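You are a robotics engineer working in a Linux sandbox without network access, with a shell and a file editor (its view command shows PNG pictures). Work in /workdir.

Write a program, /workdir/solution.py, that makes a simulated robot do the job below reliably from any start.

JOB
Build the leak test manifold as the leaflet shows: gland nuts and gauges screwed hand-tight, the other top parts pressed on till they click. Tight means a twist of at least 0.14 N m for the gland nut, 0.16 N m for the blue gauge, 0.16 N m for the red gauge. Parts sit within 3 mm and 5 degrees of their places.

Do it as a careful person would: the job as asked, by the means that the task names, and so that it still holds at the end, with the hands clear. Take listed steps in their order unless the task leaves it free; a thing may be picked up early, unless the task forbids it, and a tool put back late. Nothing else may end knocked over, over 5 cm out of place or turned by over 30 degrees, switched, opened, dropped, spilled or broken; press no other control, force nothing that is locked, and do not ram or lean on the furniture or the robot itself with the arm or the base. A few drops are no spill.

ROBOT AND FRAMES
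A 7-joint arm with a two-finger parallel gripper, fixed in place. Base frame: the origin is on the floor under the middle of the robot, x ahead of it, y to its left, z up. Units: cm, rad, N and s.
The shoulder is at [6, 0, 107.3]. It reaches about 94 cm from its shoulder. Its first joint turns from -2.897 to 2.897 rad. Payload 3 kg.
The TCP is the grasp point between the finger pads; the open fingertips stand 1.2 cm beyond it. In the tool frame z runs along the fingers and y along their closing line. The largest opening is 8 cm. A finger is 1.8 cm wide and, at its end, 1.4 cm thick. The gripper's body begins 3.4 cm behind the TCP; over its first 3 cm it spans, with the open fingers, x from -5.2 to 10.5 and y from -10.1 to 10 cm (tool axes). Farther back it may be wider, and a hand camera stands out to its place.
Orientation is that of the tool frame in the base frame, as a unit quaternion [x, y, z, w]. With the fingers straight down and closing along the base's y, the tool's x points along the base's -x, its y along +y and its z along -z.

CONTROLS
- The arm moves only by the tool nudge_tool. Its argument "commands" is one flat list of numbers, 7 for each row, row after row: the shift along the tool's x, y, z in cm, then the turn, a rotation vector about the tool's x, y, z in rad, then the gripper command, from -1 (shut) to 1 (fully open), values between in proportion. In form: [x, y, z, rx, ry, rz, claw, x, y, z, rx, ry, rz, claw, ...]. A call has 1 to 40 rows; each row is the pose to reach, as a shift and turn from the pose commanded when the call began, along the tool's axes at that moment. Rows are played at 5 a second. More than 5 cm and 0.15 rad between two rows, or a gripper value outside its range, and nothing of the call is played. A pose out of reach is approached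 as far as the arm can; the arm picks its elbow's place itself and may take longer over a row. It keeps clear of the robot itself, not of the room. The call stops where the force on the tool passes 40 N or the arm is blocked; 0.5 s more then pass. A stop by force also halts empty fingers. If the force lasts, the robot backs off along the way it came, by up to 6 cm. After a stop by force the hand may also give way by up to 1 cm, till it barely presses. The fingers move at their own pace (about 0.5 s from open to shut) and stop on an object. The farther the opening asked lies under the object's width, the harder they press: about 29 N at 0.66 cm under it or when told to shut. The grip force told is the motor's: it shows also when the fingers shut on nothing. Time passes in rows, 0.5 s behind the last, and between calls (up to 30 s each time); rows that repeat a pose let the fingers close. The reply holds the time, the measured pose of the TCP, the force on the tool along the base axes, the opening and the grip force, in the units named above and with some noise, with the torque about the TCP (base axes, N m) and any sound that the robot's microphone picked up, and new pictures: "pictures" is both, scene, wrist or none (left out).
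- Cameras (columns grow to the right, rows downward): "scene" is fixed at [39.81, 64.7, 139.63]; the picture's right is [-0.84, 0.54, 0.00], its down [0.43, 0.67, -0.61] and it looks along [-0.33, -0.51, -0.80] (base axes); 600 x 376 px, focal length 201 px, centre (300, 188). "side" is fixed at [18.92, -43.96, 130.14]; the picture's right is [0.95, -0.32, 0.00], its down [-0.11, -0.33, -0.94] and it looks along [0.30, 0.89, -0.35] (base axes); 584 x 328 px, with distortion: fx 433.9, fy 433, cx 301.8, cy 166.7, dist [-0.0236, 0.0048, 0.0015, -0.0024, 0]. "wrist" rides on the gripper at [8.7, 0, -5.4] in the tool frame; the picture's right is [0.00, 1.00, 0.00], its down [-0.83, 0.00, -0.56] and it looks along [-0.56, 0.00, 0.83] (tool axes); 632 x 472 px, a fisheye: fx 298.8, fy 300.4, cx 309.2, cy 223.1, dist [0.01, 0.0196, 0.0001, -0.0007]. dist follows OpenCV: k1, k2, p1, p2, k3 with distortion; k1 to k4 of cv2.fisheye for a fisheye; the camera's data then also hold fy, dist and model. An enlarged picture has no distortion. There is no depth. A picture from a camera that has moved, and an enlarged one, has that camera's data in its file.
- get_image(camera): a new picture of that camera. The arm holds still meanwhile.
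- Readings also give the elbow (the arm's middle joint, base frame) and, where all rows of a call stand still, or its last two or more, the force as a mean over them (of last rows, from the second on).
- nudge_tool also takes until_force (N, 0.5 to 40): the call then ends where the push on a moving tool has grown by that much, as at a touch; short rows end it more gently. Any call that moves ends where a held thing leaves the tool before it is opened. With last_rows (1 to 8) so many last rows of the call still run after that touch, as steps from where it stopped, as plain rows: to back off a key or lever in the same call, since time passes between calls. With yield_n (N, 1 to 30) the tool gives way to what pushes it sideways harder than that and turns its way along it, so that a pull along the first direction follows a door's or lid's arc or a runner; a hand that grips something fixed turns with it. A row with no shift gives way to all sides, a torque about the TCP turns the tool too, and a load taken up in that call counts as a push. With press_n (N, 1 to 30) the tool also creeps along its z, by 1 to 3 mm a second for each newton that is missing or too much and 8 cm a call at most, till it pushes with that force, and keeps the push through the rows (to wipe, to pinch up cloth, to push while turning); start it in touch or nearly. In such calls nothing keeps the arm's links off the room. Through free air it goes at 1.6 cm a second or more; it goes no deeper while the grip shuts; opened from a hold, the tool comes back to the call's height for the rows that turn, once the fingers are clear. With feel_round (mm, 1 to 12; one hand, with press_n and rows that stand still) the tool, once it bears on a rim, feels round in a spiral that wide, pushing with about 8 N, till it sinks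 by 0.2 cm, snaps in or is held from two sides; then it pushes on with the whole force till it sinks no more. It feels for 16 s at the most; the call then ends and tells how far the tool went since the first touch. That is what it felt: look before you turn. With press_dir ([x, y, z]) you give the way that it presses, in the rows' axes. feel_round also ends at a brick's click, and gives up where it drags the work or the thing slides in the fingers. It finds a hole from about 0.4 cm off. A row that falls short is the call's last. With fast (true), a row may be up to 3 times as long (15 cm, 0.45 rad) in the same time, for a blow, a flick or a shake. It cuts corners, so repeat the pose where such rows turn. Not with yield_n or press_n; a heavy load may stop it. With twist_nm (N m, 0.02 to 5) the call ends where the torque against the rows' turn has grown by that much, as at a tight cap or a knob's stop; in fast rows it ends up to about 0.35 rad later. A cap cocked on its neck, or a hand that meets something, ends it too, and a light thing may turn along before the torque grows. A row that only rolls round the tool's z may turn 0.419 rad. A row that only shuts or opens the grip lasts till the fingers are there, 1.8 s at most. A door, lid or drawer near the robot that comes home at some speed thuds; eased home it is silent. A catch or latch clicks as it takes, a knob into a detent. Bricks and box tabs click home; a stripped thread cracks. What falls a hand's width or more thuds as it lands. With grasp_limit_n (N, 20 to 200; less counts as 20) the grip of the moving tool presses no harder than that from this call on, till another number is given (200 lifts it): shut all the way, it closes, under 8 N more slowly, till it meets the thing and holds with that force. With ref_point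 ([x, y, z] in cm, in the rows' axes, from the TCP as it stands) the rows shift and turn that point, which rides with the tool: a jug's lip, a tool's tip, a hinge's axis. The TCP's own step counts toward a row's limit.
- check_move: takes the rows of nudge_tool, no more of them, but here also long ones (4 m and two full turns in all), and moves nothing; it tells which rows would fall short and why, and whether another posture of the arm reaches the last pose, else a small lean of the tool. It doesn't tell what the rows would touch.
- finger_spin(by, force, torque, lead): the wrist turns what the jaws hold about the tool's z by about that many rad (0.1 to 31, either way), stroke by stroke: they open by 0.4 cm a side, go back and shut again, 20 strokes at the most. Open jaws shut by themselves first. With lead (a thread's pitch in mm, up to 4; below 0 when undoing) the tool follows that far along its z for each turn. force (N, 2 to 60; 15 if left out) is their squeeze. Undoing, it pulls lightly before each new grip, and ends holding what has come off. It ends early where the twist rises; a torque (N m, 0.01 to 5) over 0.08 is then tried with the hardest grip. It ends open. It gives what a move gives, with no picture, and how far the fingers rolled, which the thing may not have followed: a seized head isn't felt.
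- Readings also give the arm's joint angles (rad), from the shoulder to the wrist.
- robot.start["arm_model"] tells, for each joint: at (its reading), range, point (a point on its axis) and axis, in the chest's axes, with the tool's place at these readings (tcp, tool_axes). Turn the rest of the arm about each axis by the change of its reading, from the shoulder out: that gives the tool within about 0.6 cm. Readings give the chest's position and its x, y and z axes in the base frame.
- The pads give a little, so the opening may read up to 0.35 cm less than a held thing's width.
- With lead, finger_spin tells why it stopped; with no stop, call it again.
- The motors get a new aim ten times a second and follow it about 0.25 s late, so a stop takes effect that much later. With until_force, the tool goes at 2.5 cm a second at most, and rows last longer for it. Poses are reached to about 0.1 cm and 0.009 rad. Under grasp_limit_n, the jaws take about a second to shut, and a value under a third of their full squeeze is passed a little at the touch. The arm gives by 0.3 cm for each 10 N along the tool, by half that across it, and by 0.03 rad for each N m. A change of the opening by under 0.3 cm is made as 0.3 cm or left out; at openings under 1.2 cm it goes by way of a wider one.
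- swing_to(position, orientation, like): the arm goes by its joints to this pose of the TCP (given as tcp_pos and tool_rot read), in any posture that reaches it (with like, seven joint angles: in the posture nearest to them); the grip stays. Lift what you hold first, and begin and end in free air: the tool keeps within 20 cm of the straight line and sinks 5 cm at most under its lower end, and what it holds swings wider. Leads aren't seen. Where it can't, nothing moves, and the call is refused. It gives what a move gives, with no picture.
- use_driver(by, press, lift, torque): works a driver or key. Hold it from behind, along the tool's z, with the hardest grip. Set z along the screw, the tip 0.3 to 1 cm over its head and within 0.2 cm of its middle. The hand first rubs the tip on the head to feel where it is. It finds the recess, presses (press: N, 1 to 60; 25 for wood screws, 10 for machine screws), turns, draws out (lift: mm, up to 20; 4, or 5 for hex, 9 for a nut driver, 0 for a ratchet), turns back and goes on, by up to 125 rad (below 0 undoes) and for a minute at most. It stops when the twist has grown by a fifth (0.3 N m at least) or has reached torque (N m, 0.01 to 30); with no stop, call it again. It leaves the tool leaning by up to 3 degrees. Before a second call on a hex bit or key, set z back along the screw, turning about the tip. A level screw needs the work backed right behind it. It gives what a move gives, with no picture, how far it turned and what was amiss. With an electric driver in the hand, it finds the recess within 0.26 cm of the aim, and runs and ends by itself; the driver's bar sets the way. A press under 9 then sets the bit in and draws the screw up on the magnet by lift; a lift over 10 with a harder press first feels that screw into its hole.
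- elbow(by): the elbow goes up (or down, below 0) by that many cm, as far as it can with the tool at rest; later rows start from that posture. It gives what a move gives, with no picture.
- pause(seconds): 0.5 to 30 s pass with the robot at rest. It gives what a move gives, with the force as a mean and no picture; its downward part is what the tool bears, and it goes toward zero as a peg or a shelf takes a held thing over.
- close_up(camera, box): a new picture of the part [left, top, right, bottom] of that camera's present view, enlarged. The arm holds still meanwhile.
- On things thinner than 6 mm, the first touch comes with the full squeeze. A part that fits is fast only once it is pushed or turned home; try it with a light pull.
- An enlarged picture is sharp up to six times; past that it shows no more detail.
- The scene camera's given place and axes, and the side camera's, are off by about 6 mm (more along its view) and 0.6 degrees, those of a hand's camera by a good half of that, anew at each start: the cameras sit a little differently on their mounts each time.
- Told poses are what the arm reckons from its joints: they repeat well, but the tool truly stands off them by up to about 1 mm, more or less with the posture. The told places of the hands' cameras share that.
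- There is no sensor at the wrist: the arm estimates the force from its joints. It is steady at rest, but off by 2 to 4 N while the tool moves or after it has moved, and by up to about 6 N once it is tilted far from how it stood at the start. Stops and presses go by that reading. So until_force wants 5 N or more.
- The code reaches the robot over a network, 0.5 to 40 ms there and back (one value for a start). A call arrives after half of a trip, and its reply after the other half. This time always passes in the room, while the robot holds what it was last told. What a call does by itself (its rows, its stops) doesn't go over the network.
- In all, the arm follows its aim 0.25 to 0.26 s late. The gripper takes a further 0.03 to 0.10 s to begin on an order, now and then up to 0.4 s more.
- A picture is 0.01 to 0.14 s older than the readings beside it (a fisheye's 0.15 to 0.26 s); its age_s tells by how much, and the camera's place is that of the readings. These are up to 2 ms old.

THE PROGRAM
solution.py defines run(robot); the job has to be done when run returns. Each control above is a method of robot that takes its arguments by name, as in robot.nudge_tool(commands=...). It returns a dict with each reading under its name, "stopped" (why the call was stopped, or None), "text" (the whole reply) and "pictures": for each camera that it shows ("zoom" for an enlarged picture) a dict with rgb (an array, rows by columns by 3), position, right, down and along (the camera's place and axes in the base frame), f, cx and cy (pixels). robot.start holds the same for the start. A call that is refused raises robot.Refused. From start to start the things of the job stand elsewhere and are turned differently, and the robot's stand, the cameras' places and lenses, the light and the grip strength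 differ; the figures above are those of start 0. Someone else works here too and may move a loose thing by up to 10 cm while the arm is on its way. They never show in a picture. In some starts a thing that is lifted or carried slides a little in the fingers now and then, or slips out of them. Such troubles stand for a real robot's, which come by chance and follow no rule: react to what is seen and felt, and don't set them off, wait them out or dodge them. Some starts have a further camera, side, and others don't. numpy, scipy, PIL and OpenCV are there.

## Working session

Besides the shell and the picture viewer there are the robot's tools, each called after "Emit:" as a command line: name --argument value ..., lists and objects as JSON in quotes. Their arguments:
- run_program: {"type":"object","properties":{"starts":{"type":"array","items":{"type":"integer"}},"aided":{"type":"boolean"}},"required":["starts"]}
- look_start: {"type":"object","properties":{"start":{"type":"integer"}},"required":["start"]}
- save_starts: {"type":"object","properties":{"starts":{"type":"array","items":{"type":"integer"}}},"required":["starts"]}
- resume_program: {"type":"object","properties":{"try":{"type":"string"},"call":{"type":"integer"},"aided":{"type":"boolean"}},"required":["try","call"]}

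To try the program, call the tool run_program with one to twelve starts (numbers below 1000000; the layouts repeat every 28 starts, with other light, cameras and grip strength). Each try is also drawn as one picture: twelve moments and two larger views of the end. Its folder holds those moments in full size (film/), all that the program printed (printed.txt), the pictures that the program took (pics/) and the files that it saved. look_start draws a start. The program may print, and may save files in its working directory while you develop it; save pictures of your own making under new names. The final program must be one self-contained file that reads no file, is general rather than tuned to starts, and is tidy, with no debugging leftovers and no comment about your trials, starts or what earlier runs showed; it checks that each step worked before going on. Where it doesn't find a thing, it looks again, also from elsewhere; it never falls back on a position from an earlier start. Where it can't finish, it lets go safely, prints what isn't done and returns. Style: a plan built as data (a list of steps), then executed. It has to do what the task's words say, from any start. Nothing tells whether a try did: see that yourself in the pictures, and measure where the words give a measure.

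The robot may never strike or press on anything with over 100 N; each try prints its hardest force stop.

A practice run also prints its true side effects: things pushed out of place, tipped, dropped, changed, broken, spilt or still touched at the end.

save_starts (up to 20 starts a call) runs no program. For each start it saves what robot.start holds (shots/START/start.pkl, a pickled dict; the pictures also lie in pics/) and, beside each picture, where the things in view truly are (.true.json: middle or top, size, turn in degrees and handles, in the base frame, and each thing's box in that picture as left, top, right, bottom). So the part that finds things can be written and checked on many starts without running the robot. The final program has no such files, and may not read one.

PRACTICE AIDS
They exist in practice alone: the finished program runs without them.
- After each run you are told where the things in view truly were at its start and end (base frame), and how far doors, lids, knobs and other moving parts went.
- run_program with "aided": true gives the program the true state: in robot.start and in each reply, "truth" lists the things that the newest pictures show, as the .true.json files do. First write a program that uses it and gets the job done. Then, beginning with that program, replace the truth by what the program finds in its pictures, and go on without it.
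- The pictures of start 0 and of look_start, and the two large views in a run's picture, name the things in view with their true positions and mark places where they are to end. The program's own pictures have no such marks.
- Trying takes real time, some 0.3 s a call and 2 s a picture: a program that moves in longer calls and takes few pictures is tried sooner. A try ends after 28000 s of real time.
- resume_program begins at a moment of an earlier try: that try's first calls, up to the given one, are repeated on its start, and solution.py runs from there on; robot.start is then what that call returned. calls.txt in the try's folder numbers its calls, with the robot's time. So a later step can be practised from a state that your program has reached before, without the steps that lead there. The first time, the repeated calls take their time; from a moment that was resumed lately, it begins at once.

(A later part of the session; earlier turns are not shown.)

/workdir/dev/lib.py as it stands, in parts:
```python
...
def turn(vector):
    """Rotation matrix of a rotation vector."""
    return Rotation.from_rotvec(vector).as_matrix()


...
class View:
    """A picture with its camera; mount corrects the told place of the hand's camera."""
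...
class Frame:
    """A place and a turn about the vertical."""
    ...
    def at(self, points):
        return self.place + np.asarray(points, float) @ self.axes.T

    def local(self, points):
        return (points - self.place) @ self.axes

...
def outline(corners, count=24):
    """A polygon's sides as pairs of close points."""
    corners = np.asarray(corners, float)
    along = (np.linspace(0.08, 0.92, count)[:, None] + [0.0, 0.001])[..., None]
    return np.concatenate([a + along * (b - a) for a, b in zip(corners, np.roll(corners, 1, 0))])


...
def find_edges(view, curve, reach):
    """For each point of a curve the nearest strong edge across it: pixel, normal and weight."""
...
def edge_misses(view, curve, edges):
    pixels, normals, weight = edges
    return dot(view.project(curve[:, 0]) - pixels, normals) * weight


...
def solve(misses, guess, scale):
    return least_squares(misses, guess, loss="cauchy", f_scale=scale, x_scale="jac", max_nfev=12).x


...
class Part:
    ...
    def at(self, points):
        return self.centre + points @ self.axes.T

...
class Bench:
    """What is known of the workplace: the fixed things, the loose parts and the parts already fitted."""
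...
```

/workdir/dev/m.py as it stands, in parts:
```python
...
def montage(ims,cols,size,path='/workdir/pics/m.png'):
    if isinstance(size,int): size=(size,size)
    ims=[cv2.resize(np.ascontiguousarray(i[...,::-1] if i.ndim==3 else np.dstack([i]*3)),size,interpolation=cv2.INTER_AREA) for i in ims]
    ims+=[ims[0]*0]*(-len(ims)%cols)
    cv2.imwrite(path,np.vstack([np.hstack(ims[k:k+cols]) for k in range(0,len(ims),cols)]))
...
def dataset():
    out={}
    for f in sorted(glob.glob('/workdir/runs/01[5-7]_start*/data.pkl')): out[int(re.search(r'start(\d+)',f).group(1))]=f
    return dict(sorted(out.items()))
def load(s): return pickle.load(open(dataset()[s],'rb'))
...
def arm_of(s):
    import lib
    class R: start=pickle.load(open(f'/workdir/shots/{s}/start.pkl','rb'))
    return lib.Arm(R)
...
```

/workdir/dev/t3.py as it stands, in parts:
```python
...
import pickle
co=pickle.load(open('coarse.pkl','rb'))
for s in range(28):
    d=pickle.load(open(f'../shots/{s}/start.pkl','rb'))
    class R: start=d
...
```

```bash
cd /workdir && cat dev/p6_see.py dev/p7_bench.py dev/c1.py dev/m.py dev/t11.py dev/x.py dev/build.sh
```

```text
# The looks of each material: usual redness, blueness and brightness, then the spread of each.
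LOOKS = {
    "mat": [(0.30, -0.19, 4.1, 0.03, 0.03, 0.18), (0.27, -0.16, 3.7, 0.04, 0.04, 0.25)],
    "wood": [(0.19, -0.32, 5.05, 0.03, 0.055, 0.16), (0.24, -0.46, 4.65, 0.035, 0.08, 0.25),
             (0.09, -0.22, 5.4, 0.06, 0.08, 0.15)],
    "white": [(0.0, -0.03, 5.35, 0.025, 0.03, 0.22)],
    "white side": [(0.06, -0.07, 4.55, 0.05, 0.035, 0.32)],
    "steel": [(-0.01, 0.01, 4.95, 0.03, 0.03, 0.4)],
    "steel side": [(0.01, 0.0, 4.7, 0.04, 0.035, 0.42), (0.2, -0.13, 3.8, 0.09, 0.07, 0.4)],
    "brass": [(0.11, -0.39, 4.9, 0.04, 0.07, 0.32), (0.01, -0.17, 5.55, 0.03, 0.1, 0.16)],
    "brass side": [(0.37, -0.45, 3.5, 0.08, 0.16, 0.3), (0.14, -0.45, 4.5, 0.06, 0.12, 0.45)],
    "gauze": [(0.18, -0.17, 3.7, 0.06, 0.06, 0.25)],
    "hole": [(0.2, -0.22, 3.1, 0.11, 0.2, 0.5), (0.02, -0.06, 4.2, 0.04, 0.04, 0.45)],
    "inside": [(0.16, -0.45, 3.8, 0.05, 0.12, 0.6)],
    "black": [(0.08, -0.07, 3.6, 0.045, 0.035, 0.45), (0.23, -0.14, 3.25, 0.06, 0.04, 0.3)],
    "glass": [(0.09, -0.06, 3.95, 0.04, 0.035, 0.28)],
    "blue": [(-0.46, 0.56, 4.5, 0.17, 0.13, 0.38)],
    "red": [(1.25, 0.0, 4.3, 0.3, 0.08, 0.4)],
    "yellow": [(0.2, -1.25, 4.75, 0.06, 0.32, 0.33)],
    "green": [(-0.72, -0.55, 4.2, 0.2, 0.12, 0.38)]}
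# These may mirror or show what lies round them, so another colour counts little against them.
UNSURE = {"steel side", "brass side", "gauze", "hole", "inside", "glass"}


def tones(rgb):
    """Redness, blueness and brightness of each pixel, with the light's cast and the exposure taken out."""
    logs = np.log(rgb.astype(np.float32) + 8)
    values = np.stack([logs[..., 0] - logs[..., 1], logs[..., 2] - logs[..., 1], logs.mean(-1)], -1)
    classes = colour_classes(rgb)
    casts = np.concatenate([values[classes[name] > 0.8] - LOOKS[name][0][:3] for name in ("mat", "wood")])
    return values - (np.median(casts, 0) if len(casts) > 0.02 * values[..., 0].size else 0.0)


def likeness(values, material):
    """The log of how likely these tones are for the material."""
    return np.max([-np.log(look[3:]).sum() - 4.5 * np.log1p((((values - look[:3]) / look[3:]) ** 2).sum(-1) / 6)
                   for look in LOOKS[material]], 0)


def cover(view, solids, margin=0.0):
    """The pixels that show any of these solids."""
    canvas = np.zeros(view.rgb.shape[:2], np.uint8)
    for solid in solids:
        points = solid.skin(margin)
        points = points[(points - view.origin) @ view.axes[:, 2] > 1.0]
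        if len(points):
            cv2.fillConvexPoly(canvas, cv2.convexHull(np.round(view.project(points)).astype(np.int32)), 1)
    return canvas > 0


def ground_under(view):
    """The point of the mat's level that each pixel of an enlarged picture looks at."""
    pic = view.picture
    rows, columns = np.indices(view.rgb.shape[:2])
    rays = np.stack([(columns - pic["cx"]) / pic["f"], (rows - pic["cy"]) / pic.get("fy", pic["f"]), 0 * rows + 1], -1)
    rays = rays @ view.axes.T
    return view.origin + rays * (MAT - view.origin[2]) / np.minimum(rays[..., 2:], -0.05)


def crop(image, corner, size):
    return cv2.warpAffine(image, np.c_[np.eye(2), -corner], (size, size), flags=cv2.INTER_NEAREST)


class Evidence:
    """How much each pixel of a picture speaks for each material rather than for what lies behind it."""

    def __init__(self, view, coarse, backgrounds, blind):
        self.sharp, self.view = view, coarse
        self.hidden = cv2.resize(blind.astype(np.uint8), view.rgb.shape[1::-1], interpolation=cv2.INTER_NEAREST)
        values = tones(coarse.rgb)
        odds = {name: likeness(values, name) for name in LOOKS}
        behind = np.max([np.where(where, odds[name], -np.inf) for name, where in backgrounds], 0)
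        rival = np.maximum(behind, np.max(list(odds.values()), 0) - 3.0)
        self.maps = {name: (np.maximum(odds[name] - rival, -0.8 if name in UNSURE else -2.5) * ~blind).astype(np.float32)
                     for name in LOOKS}

    def explain(self, part):
        """Takes a known part's pixels out of the evidence."""
        rest = ~cover(self.view, part.solids(), 0.15)
        for image in self.maps.values():
            image *= rest

    def match(self, part, reach):
        """Where the part fits best within reach: the weight of evidence, its share of the most, and the pixel."""
        pixel = self.view.pixel(part.centre)
        half, reach = int(1.35 * part.kind.size / pixel) + 2, int(reach / pixel) + 1
        middle = self.view.project(part.centre)
        corner = np.round(middle) - half
        pieces = part.paint(self.view, corner, (2 * half + 1,) * 2)
        materials = np.array([""] + part.kind.materials)
        score = 0.0
        for name in sorted(set(part.kind.materials)):
            window = crop(self.maps[name], corner - reach, 2 * (half + reach) + 1)
            score = score + cv2.matchTemplate(window, (materials == name).astype(np.float32)[pieces], cv2.TM_CCORR)
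        best = np.unravel_index(score.argmax(), score.shape)
        return score[best] * pixel ** 2, score[best] / (3.0 * max(np.count_nonzero(pieces), 1)), middle + best[::-1] - reach

    def best(self, parts, reach, ways=LEVEL):
        """The weight of evidence for the likeliest of these poses, and the part moved to where it fits."""
        weight, quality, pixel, part = max(((*self.match(part, reach), part) for part in parts), key=lambda m: m[0])
        return weight, Part(part.kind, self.view.slide(part.centre, pixel, ways), part.axes, quality)

    def resting(self, kind, tilt, place, reach):
        """The same for a part that rests with this tilt near this place."""
        part = Part(kind, place + UP * kind.rest_height(tilt), turn([0.0, tilt, 0.0]))
        if abs(np.sin(tilt)) < 0.1:
            return self.best([part], reach)
        part = self.best([part.moved(0.0, UP * yaw) for yaw in np.arange(16) * np.pi / 8], reach)[1]
        return self.best([part.moved(0.0, UP * yaw) for yaw in np.linspace(-0.2, 0.2, 7)], 0.5)

    def refine(self, part, loose, reaches):
        """The part fitted to the edges, and the share of its edges that the picture bears out."""
        spins = np.arange(8) * np.pi / 24 if part.kind.hexagonal.any() else [0.0]
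        part = max((part.moved(0.0, spin * part.axes[:, 2]) for spin in spins),
                   key=lambda spun: part_support(self.sharp, spun, self.hidden, reaches[0] / 1.5))
        part = fit_part(self.sharp, part, self.hidden, loose, reaches)
        return part_support(self.sharp, part, self.hidden, reaches[-1] / 2), part

    def identify(self, kinds, place, reach, loose=0.02):
        """The likeliest part of these kinds that rests near this place, with how well it fits."""
        guesses = [self.resting(kind, tilt, place, reach or kind.size) for kind in kinds for tilt in kind.tilts]
        guesses.sort(key=lambda guess: -guess[0])
        rated = []
        for weight, part in guesses[:4]:
            if weight >= min(guesses[0][0], 0.55 * guesses[0][0]):
                support, part = self.refine(part, np.array([0.3, 0.3, 0.02, loose, loose, 0.3]), (0.15, 0.09))
                part.quality = np.sqrt(max(part.quality, 0.0) * support)
                rated.append((weight * (0.15 + support) * (1.0 if part.tilt < 2.0 else 0.75), part))
        return max(rated, key=lambda guess: guess[0])[1]

    def find_parts(self, kinds):
        """All that looks like one of these kinds of part."""
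        ground, found = ground_under(self.view), []
        pixel = self.view.pixel(ground[tuple(np.array(ground.shape[:2]) // 2)])
        untried = np.ones(ground.shape[:2], np.uint8)
        for _ in range(40):
            keys = {key: cv2.GaussianBlur(np.maximum(self.maps[key], 0), (0, 0), 0.3 / pixel)
                    for key in {kind.key for kind in kinds}}
            interest = np.max(list(keys.values()), 0) * untried
            spot = np.array(np.unravel_index(interest.argmax(), interest.shape)[::-1])
            if interest.max() < 0.4:
                break
            cv2.circle(untried, spot.tolist(), int(0.9 / pixel), 0, -1)
            near = int(2.0 / pixel)
            likely = [kind for kind in kinds if crop(keys[kind.key], spot - near, 2 * near).max() > 0.3]
            part = self.identify(likely, self.view.slide(ground[spot[1], spot[0]] + UP, spot, LEVEL) - UP, None)
            if part.quality > 0.15:
                found.append(part)
                self.explain(part)
        return found


FREE_ROWS = 280


class Region:
    """The convex hull of the largest stretch of a grid's points where something was found."""

    def __init__(self, grid, found):
        labels = ndimage.label(ndimage.binary_opening(found, iterations=1))[0]
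        largest = labels == np.bincount(labels[labels > 0], minlength=1).argmax()
        self.sides = ConvexHull(grid[largest][:, :2]).equations

    def depth(self, points):
        """How far inside the points are."""
        return -(points[..., :2] @ self.sides[:, :2].T + self.sides[:, 2]).max(-1)


class Bench:
    """What is known of the workplace: the fixed things, the loose parts and the parts already fitted."""

    def __init__(self, manifold, views):
        self.manifold, self.loose, self.fitted = manifold, [], []
        rack, leaflet = find_rack(views, manifold)[1], find_leaflet(views, manifold)[1]
        self.rack = Solid(rack.at(UP * RACK[2] / 2), rack.axes, (*RACK[:2], RACK[2] / 2))
        sheet = leaflet.axes @ LEAFLET_LEAN
        self.leaflet = Solid(leaflet.place + sheet @ [0, LEAFLET[1] / 2, -2.0], sheet, (LEAFLET[0] + 1, LEAFLET[1] / 2, 2.0))
        self.block = self.box((0, 0), (13.1, 5.2), PLATE)
        self.foot = self.box((0, 0), (15.2, 5.9), MAT + 1.0)
        grid = ground_grid(manifold.place, 55.0, 0.3, MAT)
        mat, ground = 0.0, 0.0
        for view in views:
            pixels = view.project(grid)
            seen = view.sees(grid) & (pixels[..., 1] < FREE_ROWS)
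            classes = colour_classes(sample(view.rgb, pixels))
            mat = mat + seen * (classes["mat"] - classes["wood"] - 0.2)
            ground = ground + seen * (np.minimum(classes["mat"] + classes["wood"], 1.0) - 0.5)
        self.mat = Region(grid, mat > 0)
        self.top = Region(grid, ndimage.binary_closing(ground > 0, iterations=2))

    def box(self, middle, half, top):
        """A solid from the bench up, along the manifold's axes."""
        centre = [*self.manifold.at([*middle, 0.0])[:2], (top + BENCH) / 2]
        return Solid(centre, self.manifold.axes, (*half, (top - BENCH) / 2))

    def evidence(self, view, around):
        sharp, coarse = (view.shrunk(view.pixel(around) * detail) for detail in (45, 10))
        ground = ground_under(coarse)
        inside, rack = self.mat.depth(ground), cover(coarse, [self.rack], 0.2)
        blind = cover(coarse, [self.block, self.foot, self.leaflet] + [s for part in self.fitted for s in part.solids()], 0.2)
        backgrounds = [("mat", inside > -1.0), ("wood", inside < 0.7)]
        backgrounds += [(name, rack) for name in ("white", "white side", "hole")]
        return Evidence(sharp, coarse, backgrounds, blind | (self.top.depth(ground) < 0.4))

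import pickle, time
def strain(a, P, R):
    ps = a.posture(P, R); lo, hi = a.ranges[6]
    m = np.stack([(ps['stretch'] - 1.0) / 4, (ps['span'] - 30) / 8, (ps['bend'] - .35) / .3, (2.25 - ps['bend']) / .3, (ps['roll'] - lo - .2) / .4, (hi - .2 - ps['roll']) / .4], -1)
    return np.where(m.min(-1) < 0, np.inf, (np.clip(1 - m, 0, 1) ** 2).sum(-1)), ps
def clear(a, solids, P, R, w=8.):
    ps = a.posture(P, R); z = R[:, :, 2]
    g = gap_to(solids, placed(np.vstack([HAND_BODY, fingers(w)]), P, R)).min(1)
    balls = np.stack([P - 14 * z, P - 21 * z, P - 27 * z] + [ps['wrist'] + t * (ps['elbow'] - ps['wrist']) for t in (0, .2, .4, .7, 1)], 1)
    return np.minimum(g, gap_to(solids, balls, 10.).min(1) - 7)
def vantage(a, solids, points, eyes, costs, yaws, leans, yawcost=lambda y: 0):
    C = [(e, hand_down(y, l), c + yawcost(y)) for e, c in zip(eyes, costs) for y in yaws for l in leans]
    E, R, c = (np.array(x) for x in zip(*C)); P = E - R @ a.camera_at
    q = (points[None] - E[:, None]) @ (R @ a.camera_axes)
    ax = np.abs(np.arctan2(q[..., 0], q[..., 2])); ay = np.arctan2(q[..., 1], q[..., 2])
    over = np.maximum(np.maximum(ax - .9, ay - .2), -.62 - ay).max(1)
    c = c + strain(a, P, R)[0] + 10 * np.maximum(over, 0) + .3 * np.arccos(np.clip((np.einsum('ij,nij->n', a.axes, R) - 1) / 2, -1, 1))
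    for ks in np.array_split(np.argsort(c), len(c) // 100 + 1):
        for k, g in zip(ks, clear(a, solids, P[ks], R[ks])):
            if g > 2 and np.isfinite(c[k]): return P[k], R[k], c[k]
def travel(a, solids, p, R):
    p0, R0, s0 = a.position, a.axes, a.state
    for lift in (0, 4, 8, 14):
        z = max(p0[2], p[2]) + lift
        legs = [(p, R)] if lift == 0 else [(np.r_[p0[:2], z], R0), (np.r_[p[:2], z], R), (p, R)]
        poses = []
        for q, Q in legs:
            poses += a.path(q, Q, 3.5); a.state = dict(s0, tcp_pos=q, tool_rot=Rotation.from_matrix(Q).as_quat()); a.state['joint angles'] = [0] * 6 + [a.posture(q, Q)['roll']]
        a.state = s0
        P, Q = (np.array(x) for x in zip(*poses))
        if clear(a, solids, P, Q).min() > 1.5 and a.posture(P, Q)['stretch'].min() > .7:
            for q, Q in legs: a.move(q, Q, rest=2 * (q is p))
            if a.state['stopped'] or np.linalg.norm(a.position - p) > .3: log('travel', a.state['stopped'], a.position - p)
            return True
    log('no path'); return False
def run(robot):
    a = Arm(robot); out = []; t0 = time.time()
    def keep(tag, r):
        pic = list(r['pictures'].values())[0]; out.append(dict(tag=tag, pic=pic, truth=r.get('truth'), state={k: v for k, v in r.items() if k in ('tcp_pos', 'tool_rot', 'width', 'joint angles', 'elbow')}))
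    def zoom(tag, points, margin=4):
        px = a.camera().project(points).reshape(-1, 2); size = np.array([632, 472])
        half = np.clip(np.ptp(px, axis=0).max() / 2 + margin, 53, 235); mid = np.clip((px.min(0) + px.max(0)) / 2, half, size - half)
        keep(tag, robot.close_up(camera='wrist', box=[int(round(v)) for v in (*(mid - half), *(mid + half))]))
    sc, c, yaw = spot_manifold([View(p) for p in robot.start['pictures'].values()], (6, 0), 95, 1.0)
    if ((a.shoulder - c) @ turn([0, 0, yaw]))[1] > 0: yaw += np.pi
    M = turn([0, 0, yaw]); c[2] = BENCH
    at = lambda u, v, w=0: c + M @ [u, v, w]
    rect = lambda u0, u1, v0, v1, w=0: np.array([at(u, v, w) for u in (u0, u1) for v in (v0, v1)])
    solids = [Solid(c, M, (200, 200, 10)), Solid(at(0, 40), M, (200, 28, 27))]
    a.move([*a.position[:2], 120])
    yaws = yaw + np.arange(24) * np.pi / 12
    for k, u in enumerate((0, 22, -22)):
        off = [(du, dv, dw) for du in (-8, -4, 0, 4, 8) for dv in (-12, -8, -4, 0, 4) for dw in (-3, 0)]
        p, R, cost = vantage(a, solids, rect(u - 14, u + 14, -25, 15), [at(u + x, -2 + y, 40 + z) for x, y, z in off], [np.linalg.norm(o) / 5 for o in off], yaws, (0, .15, .3, .45, .6))
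        log('station', u, ((p + R @ a.camera_at - c) @ M).round(), round(cost, 2))
        if not travel(a, solids, p, R): continue
        keep('full', robot.get_image(camera='wrist'))
        for v0, v1 in ((-25, -2), (-6, 17)): zoom('tile', rect(u - 14, u + 14, v0, v1))
        if k == 0:
            for w, side in ((8, -1), (8, 1), (2, 0)):
                a.opening = w; a.nudge([[0] * 6] * 3)
                zoom('finger', a.position + (lattice((-1, 1), (side * 4.4 - 1.5, side * 4.4 + 1.5) if side else (-2.4, 2.4), (-1, 1.2), 9)) @ a.axes.T)
            a.opening = 8
    for y0 in (0, np.pi / 2, np.pi, -np.pi / 2):
        off = [(du, dv, dw) for du in (-8, -4, 0, 4, 8) for dv in (-12, -8, -4, 0) for dw in (0, 4)]
        r = vantage(a, solids, rect(-14, 14, -6, 6, 4.6), [at(x, -4 + y, 27 + z) for x, y, z in off], [np.linalg.norm(o) / 8 for o in off], yaw + y0 + np.array([-.5, -.25, 0, .25, .5]), (-.2, 0, .15, .3, .45, .6))
        log('calib', y0, r and r[2])
        if r and travel(a, solids, *r[:2]): zoom('manifold', rect(-15, 15, -6, 6, 4.6), 8)
    things = []
    for t in robot.start['truth'] + [t for o in out for t in o['truth'] or []]:
        if not any(np.allclose(t['centre'], s['centre'], atol=.5) for s in things): things.append(t)
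    log(len(things), [t['name'] for t in things[16:]])
    for t in sorted(things, key=lambda t: ((t['centre'] - c) @ M)[0]):
        q = np.array(t['centre'])
        if abs((q - c) @ M)[0] > 40 or abs((q - c) @ M)[1] > 28: continue
        back = ((q - c) @ M)[1] > 4; rs = np.random.RandomState(abs(int(q[0] * 10)))
        off = [(d * (np.cos(e) * UP + np.sin(e) * heading(h)), (d - 19) / 8 + abs(e - (.15 if back else .5)) * (9 if back else 2) + rs.rand()) for d in (19, 25, 32, 39) for e in (.15, .35, .55) for h in np.arange(8) * np.pi / 4]
        r = vantage(a, solids, q + lattice((-3, 3), (-3, 3), (0, 0), 9), [q + o for o, _ in off], [k for _, k in off], yaws[::2], (0, .3, .6))
        if r and travel(a, solids, *r[:2]): zoom('close', q + lattice((-2.8, 2.8), (-2.8, 2.8), (-1, 1), 9), 0); out[-1]['of'] = t
        else: log('no view', t['name'])
    pickle.dump(dict(views=out, things=things, centre=c, yaw=yaw), open('data.pkl', 'wb')); log(time.time() - t0)
import cv2,numpy as np
def montage(ims,cols,size,path='/workdir/pics/m.png'):
    if isinstance(size,int): size=(size,size)
    ims=[cv2.resize(np.ascontiguousarray(i[...,::-1] if i.ndim==3 else np.dstack([i]*3)),size,interpolation=cv2.INTER_AREA) for i in ims]
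    ims+=[ims[0]*0]*(-len(ims)%cols)
    cv2.imwrite(path,np.vstack([np.hstack(ims[k:k+cols]) for k in range(0,len(ims),cols)]))
import pickle,glob,re
def dataset():
    out={}
    for f in sorted(glob.glob('/workdir/runs/01[5-7]_start*/data.pkl')): out[int(re.search(r'start(\d+)',f).group(1))]=f
    return dict(sorted(out.items()))
def load(s): return pickle.load(open(dataset()[s],'rb'))
def draw(view,points,im=None,col=(0,255,0),r=1.):
    im=np.ascontiguousarray(view.rgb.copy()) if im is None else im
    for u in view.project(np.reshape(points,(-1,3))):
        if np.abs(u).max()<3000: cv2.circle(im,tuple((u*16).round().astype(int).tolist()),int(16*r),col,-1,cv2.LINE_AA,4)
    return im
def arm_of(s):
    import lib
    class R: start=pickle.load(open(f'/workdir/shots/{s}/start.pkl','rb'))
    return lib.Arm(R)
def tool_of(a,pic):
    R=np.array([pic[k] for k in ('right','down','along')]).T@a.camera_axes.T
    return np.array(pic['position'])-R@a.camera_at,R
from lib import *
from m import *
import sys,time
from multiprocessing import Pool
cv2.setNumThreads(1)
C=pickle.load(open('calib.pkl','rb'))
def one(s):
    d=load(s); m,p,yaw=C[s]; b=Bench(Frame(p,yaw),[View(v['pic'],m) for v in d['views'] if v['tag']=='full']); t0=time.time(); out=[]
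    for k,v in enumerate(d['views']):
        if v['tag']!='tile': continue
        V=View(v['pic'],m); e=b.evidence(V,ground_under(V)[316,316])
        for q in e.find_parts(KINDS):
            if V.sees(q.centre,q.kind.size/V.pixel(q.centre)*.8): out.append((k,q))
    return s,out,time.time()-t0
if __name__=='__main__':
    R={}; ims=[]
    for s,out,t in Pool(2).imap(one,list(dataset())):
        d=load(s); R[s]=out; keep=[]
        for k,q in sorted(out,key=lambda x:-x[1].quality):
            if all(np.linalg.norm((q.centre-o.centre)[:2])>.8*(q.kind.radius+o.kind.radius) for _,o in keep): keep.append((k,q))
        msg=[]; used=[]; low=1
        for t_ in d['things']:
            c=[(k,q) for k,q in keep if np.linalg.norm((q.centre-t_['centre'])[:2])<1.3]
            if not c or c[0][1].kind.name!=t_['name'] or abs(np.degrees(c[0][1].tilt)-t_['tilt'])>20:
                msg.append('%s/%d->%s'%(t_['name'].split()[1],t_['tilt'],'%s/%d q%d'%(c[0][1].kind.name.split()[1],np.degrees(c[0][1].tilt),100*c[0][1].quality) if c else None))
            else: low=min(low,c[0][1].quality)
            used+=[id(x[1]) for x in c]
        print(s,'%.0fs low %.2f'%(t,low),msg,'extra',['%s%d'%(q.kind.name.split()[1][:4],100*q.quality) for k,q in keep if id(q) not in used],flush=True)
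    pickle.dump(R,open('found.pkl','wb'))

import pickle, time
LOG = open('log.txt', 'w')
def log(*a): print(*a, file=LOG, flush=True)
STD = {'stopped','text','clock','tcp_pos','tool_rot','ft_force','ft_torque','width','grip_force','joint angles','elbow','chest position','chest axes','pictures','truth',"joints allow a turn about the tool's z of"}
def st(a, tag=''):
    s = a.state
    log(tag, s['clock'], s['tcp_pos'], 'F', s['ft_force'], 'T', s['ft_torque'], 'w', s['width'], s['grip_force'], (s['stopped'] or '')[:70], {k: v for k, v in s.items() if k not in STD and 'stopped' not in k and k != 'mean force'} or '')
M0 = np.array([59.41, 36.99, 88.4]); MR = turn([0, 0, -1.572])
def man(u, v, w=0): return M0 + MR @ [u, v, w]
def exact(a, p, R):
    a.move(p, R, rest=1)
    for _ in range(3):
        if np.linalg.norm(a.position - p) < .025: break
        a.move(p, R, rest=1)
def jaws(a, w, **k):
    a.opening = w; a.nudge([[0] * 6] * 2, **k)
def over(a, p, R, z=95):
    a.move([*a.position[:2], max(z, a.position[2])]); a.move([p[0], p[1], z], R)
def pick(a, xy, z, R, w, f=30):
    a.opening = w; over(a, xy, R); exact(a, np.array([*xy, z]), R); jaws(a, 0, grasp_limit_n=f); st(a, 'grip')
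SH = []
def shot(a, p, h=2.):
    SH.append(a.zoom(p + np.array([[-h, -h, -h], [h, h, h], [h, -h, 0], [-h, h, 0]])).rgb)
    ims = [cv2.resize(i[..., ::-1], (400, 400), interpolation=cv2.INTER_AREA) for i in SH]
    ims += [ims[0] * 0] * (-len(ims) % 4)
    cv2.imwrite('shots.png', np.vstack([np.hstack(ims[k:k + 4]) for k in range(0, len(ims), 4)]))
def truth(robot, name):
    for t in robot.get_image(camera='wrist')['truth']:
        if name in t['name']: log('   ', t['name'], t['centre'], t['yaw'], t['tilt'], t['foot_top_z'])
def start(robot, n=0):
    resumed = 'scene' not in robot.start['pictures']
    if resumed: robot.start = pickle.load(open(f'/workdir/shots/{n}/start.pkl', 'rb'))
    a = Arm(robot); a.mount = np.array([-0.3015,-0.0808,-0.143,-0.0089,0.004,-0.0138])
    if resumed: a.state = robot.pause(seconds=.5); a.opening = a.state['width'] if a.state['grip_force'] < 5 else 0
    return a
#!/bin/bash
cd /workdir; cat dev/p[0-9]*.py > dev/lib.py; cat dev/lib.py "$@" > solution.py; python3 -m py_compile solution.py
```

View /workdir/start0/pics/000_scene.png

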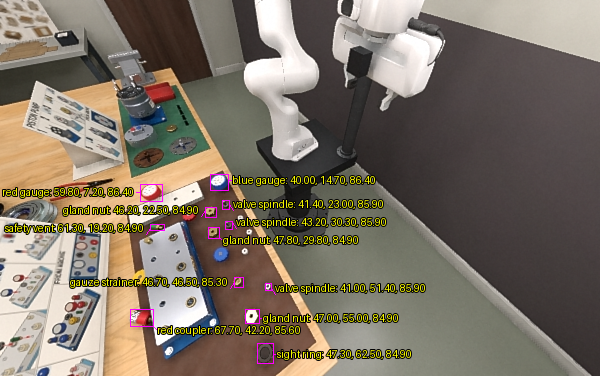

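```bash
cd /workdir/dev && rm -f ../pics/m.png && cat > t16.py <<'E'
from lib import *
from m import *
C=pickle.load(open('calib.pkl','rb'))
ims=[]
for s in (0,8,11,20,26,5):
    d=load(s); ims.append([v['pic']['rgb'] for v in d['views'] if v['tag']=='full'][0])
montage(ims,3,(632,472))
for s in (0,8):
    d=load(s); m,p,yaw=C[s]; F=Frame(p,yaw); a=arm_of(s)
    print(s,'shoulder',F.local(a.shoulder).round())
    for t in d['things']: print('  ',t['name'],F.local(np.array(t['centre']))[:2].round(1),t['centre'][2],t['tilt'])
print(d['things'][0])
E
python3 t16.py
```

```text
0 shoulder [ 37. -53.  19.]
   valve seat [  7.5 -20. ] 84.8 0
   valve spindle [ 14.1 -17.8] 85.9 0
   valve seat [ -3.  -17.2] 84.8 0
   valve spindle [  6.8 -16.1] 85.9 0
   valve seat [  1.7 -20.4] 84.8 0
   valve spindle [-14.2 -18.5] 85.9 0
   gauze strainer [ -9.4 -12.7] 85.3 0
   gland nut [  7.3 -11.5] 84.9 0
   gland nut [-17.9 -12.5] 84.9 0
   gland nut [ 14.6 -13. ] 84.9 0
   sight ring [-25.4 -12.3] 84.9 0
   safety vent [17.8  2.1] 84.9 90
   blue gauge [ 22.5 -19.2] 86.4 0
   red gauge [29.8  0.7] 86.4 0
   blue coupler [-21.6   5.8] 85.4 90
   red coupler [-5.3  8.3] 85.6 90
8 shoulder [ 42. -54.  19.]
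   valve seat [-14.6 -15.6] 84.8 0
   valve spindle [15.2 -8.7] 85.9 0
   valve seat [ -6.4 -13.7] 84.8 0
   valve spindle [33.2 -7.2] 84.6 98
   valve seat [-25.7 -17.6] 84.8 0
   valve spindle [14.5  6.7] 85.9 0
   gauze strainer [-5.9 -8.6] 85.3 0
   gland nut [-25.2  -2.6] 84.9 0
   gland nut [ 10.5 -21.5] 84.9 0
   gland nut [ 23.2 -18.4] 84.9 0
   sight ring [-28.  -11.2] 84.9 0
   blue gauge [22.3 11.8] 86.6 90
   red gauge [19.3  2.6] 86.0 46
   blue coupler [-12.3 -22.6] 85.4 85
   red coupler [  1.2 -11. ] 85.5 90
   blue handwheel [ -1.1 -21.4] 85.2 0
   safety vent [-0.5  8.2] 84.9 90
{'name': 'valve seat', 'centre': [43.9, 56.5, 84.8], 'size': [1.4, 1.4, 1.2], 'yaw': 152.0, 'tilt': 0, 'foot_top_z': [84.2, 85.4]}
```

View /workdir/pics/m.png

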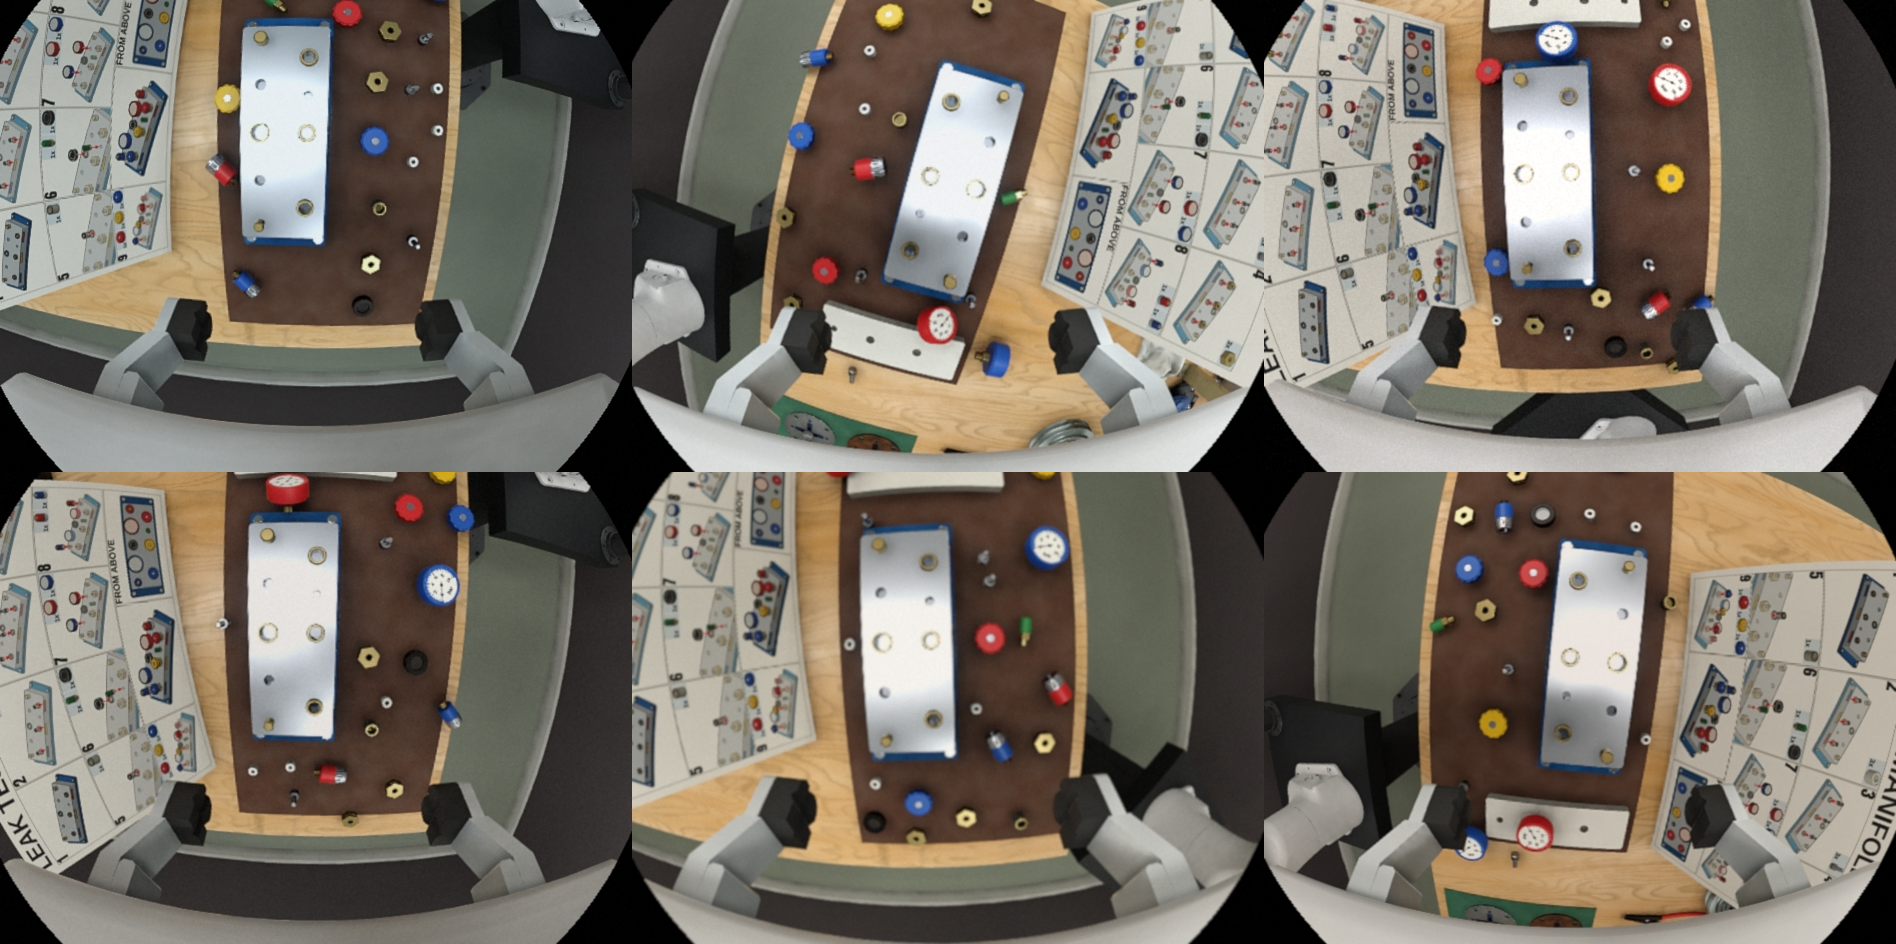

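```bash
cd /workdir/dev && cat > t17.py <<'E'
from lib import *
from m import *
C=pickle.load(open('calib.pkl','rb'))
for s in list(dataset())[::2]:
    d=load(s); m,p,yaw=C[s]; F=Frame(p,yaw); V=[View(v['pic'],m) for v in d['views'] if v['tag'] in('tile','full')]
    x=np.array([-30.5,29,-22,9.,0])
    cur=lambda x:F.at(outline(np.array([[x[0],x[2],-4.4],[x[1],x[2],-4.4],[x[1],x[3],-4.4],[x[0],x[3],-4.4]])@turn([0,0,x[4]]).T,60))
    for reach in (12,6,3,2):
        E=[find_edges(v,cur(x),reach) for v in V]
        x=solve(lambda x:np.concatenate([edge_misses(v,cur(x),e) for v,e in zip(V,E)]),x,max(.5,reach/5))
    b=Bench(F,[View(v['pic'],m) for v in d['views'] if v['tag']=='full'])
    print(s,x.round(2),'rack',F.local(b.rack.centre)[:2].round(1))
import os
print(sorted(os.listdir('../shots'),key=int)[-1])
co=pickle.load(open('coarse.pkl','rb')); print(type(co), list(co.items())[:1])
E
python3 t17.py
```

```text
0 [-29.94  29.23 -22.6    9.39   0.  ] rack [24.4 -2.7]
2 [-29.95  28.97 -22.5    9.47   0.  ] rack [24.5 -2.4]
5 [-29.94  29.04 -22.53   9.41   0.  ] rack [24.4 -2.6]
7 [-30.01  29.18 -22.36   9.46   0.  ] rack [24.5 -2.5]
9 [-29.99  29.1  -22.48   9.45   0.  ] rack [24.4 -2.5]
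12 [-29.97  29.11 -22.41   9.52  -0.  ] rack [24.4 -2.5]
17 [-30.01  28.77 -22.44   9.48  -0.  ] rack [24.1 -3. ]
20 [-29.96  29.02 -22.48   9.45  -0.  ] rack [24.5 -2.4]
26 [-29.96  28.34 -22.48   9.44  -0.  ] rack [24.5 -2.5]
31
<class 'dict'> [(0, (array([58., 37., 86.]), np.float64(4.724925986923126)))]
```

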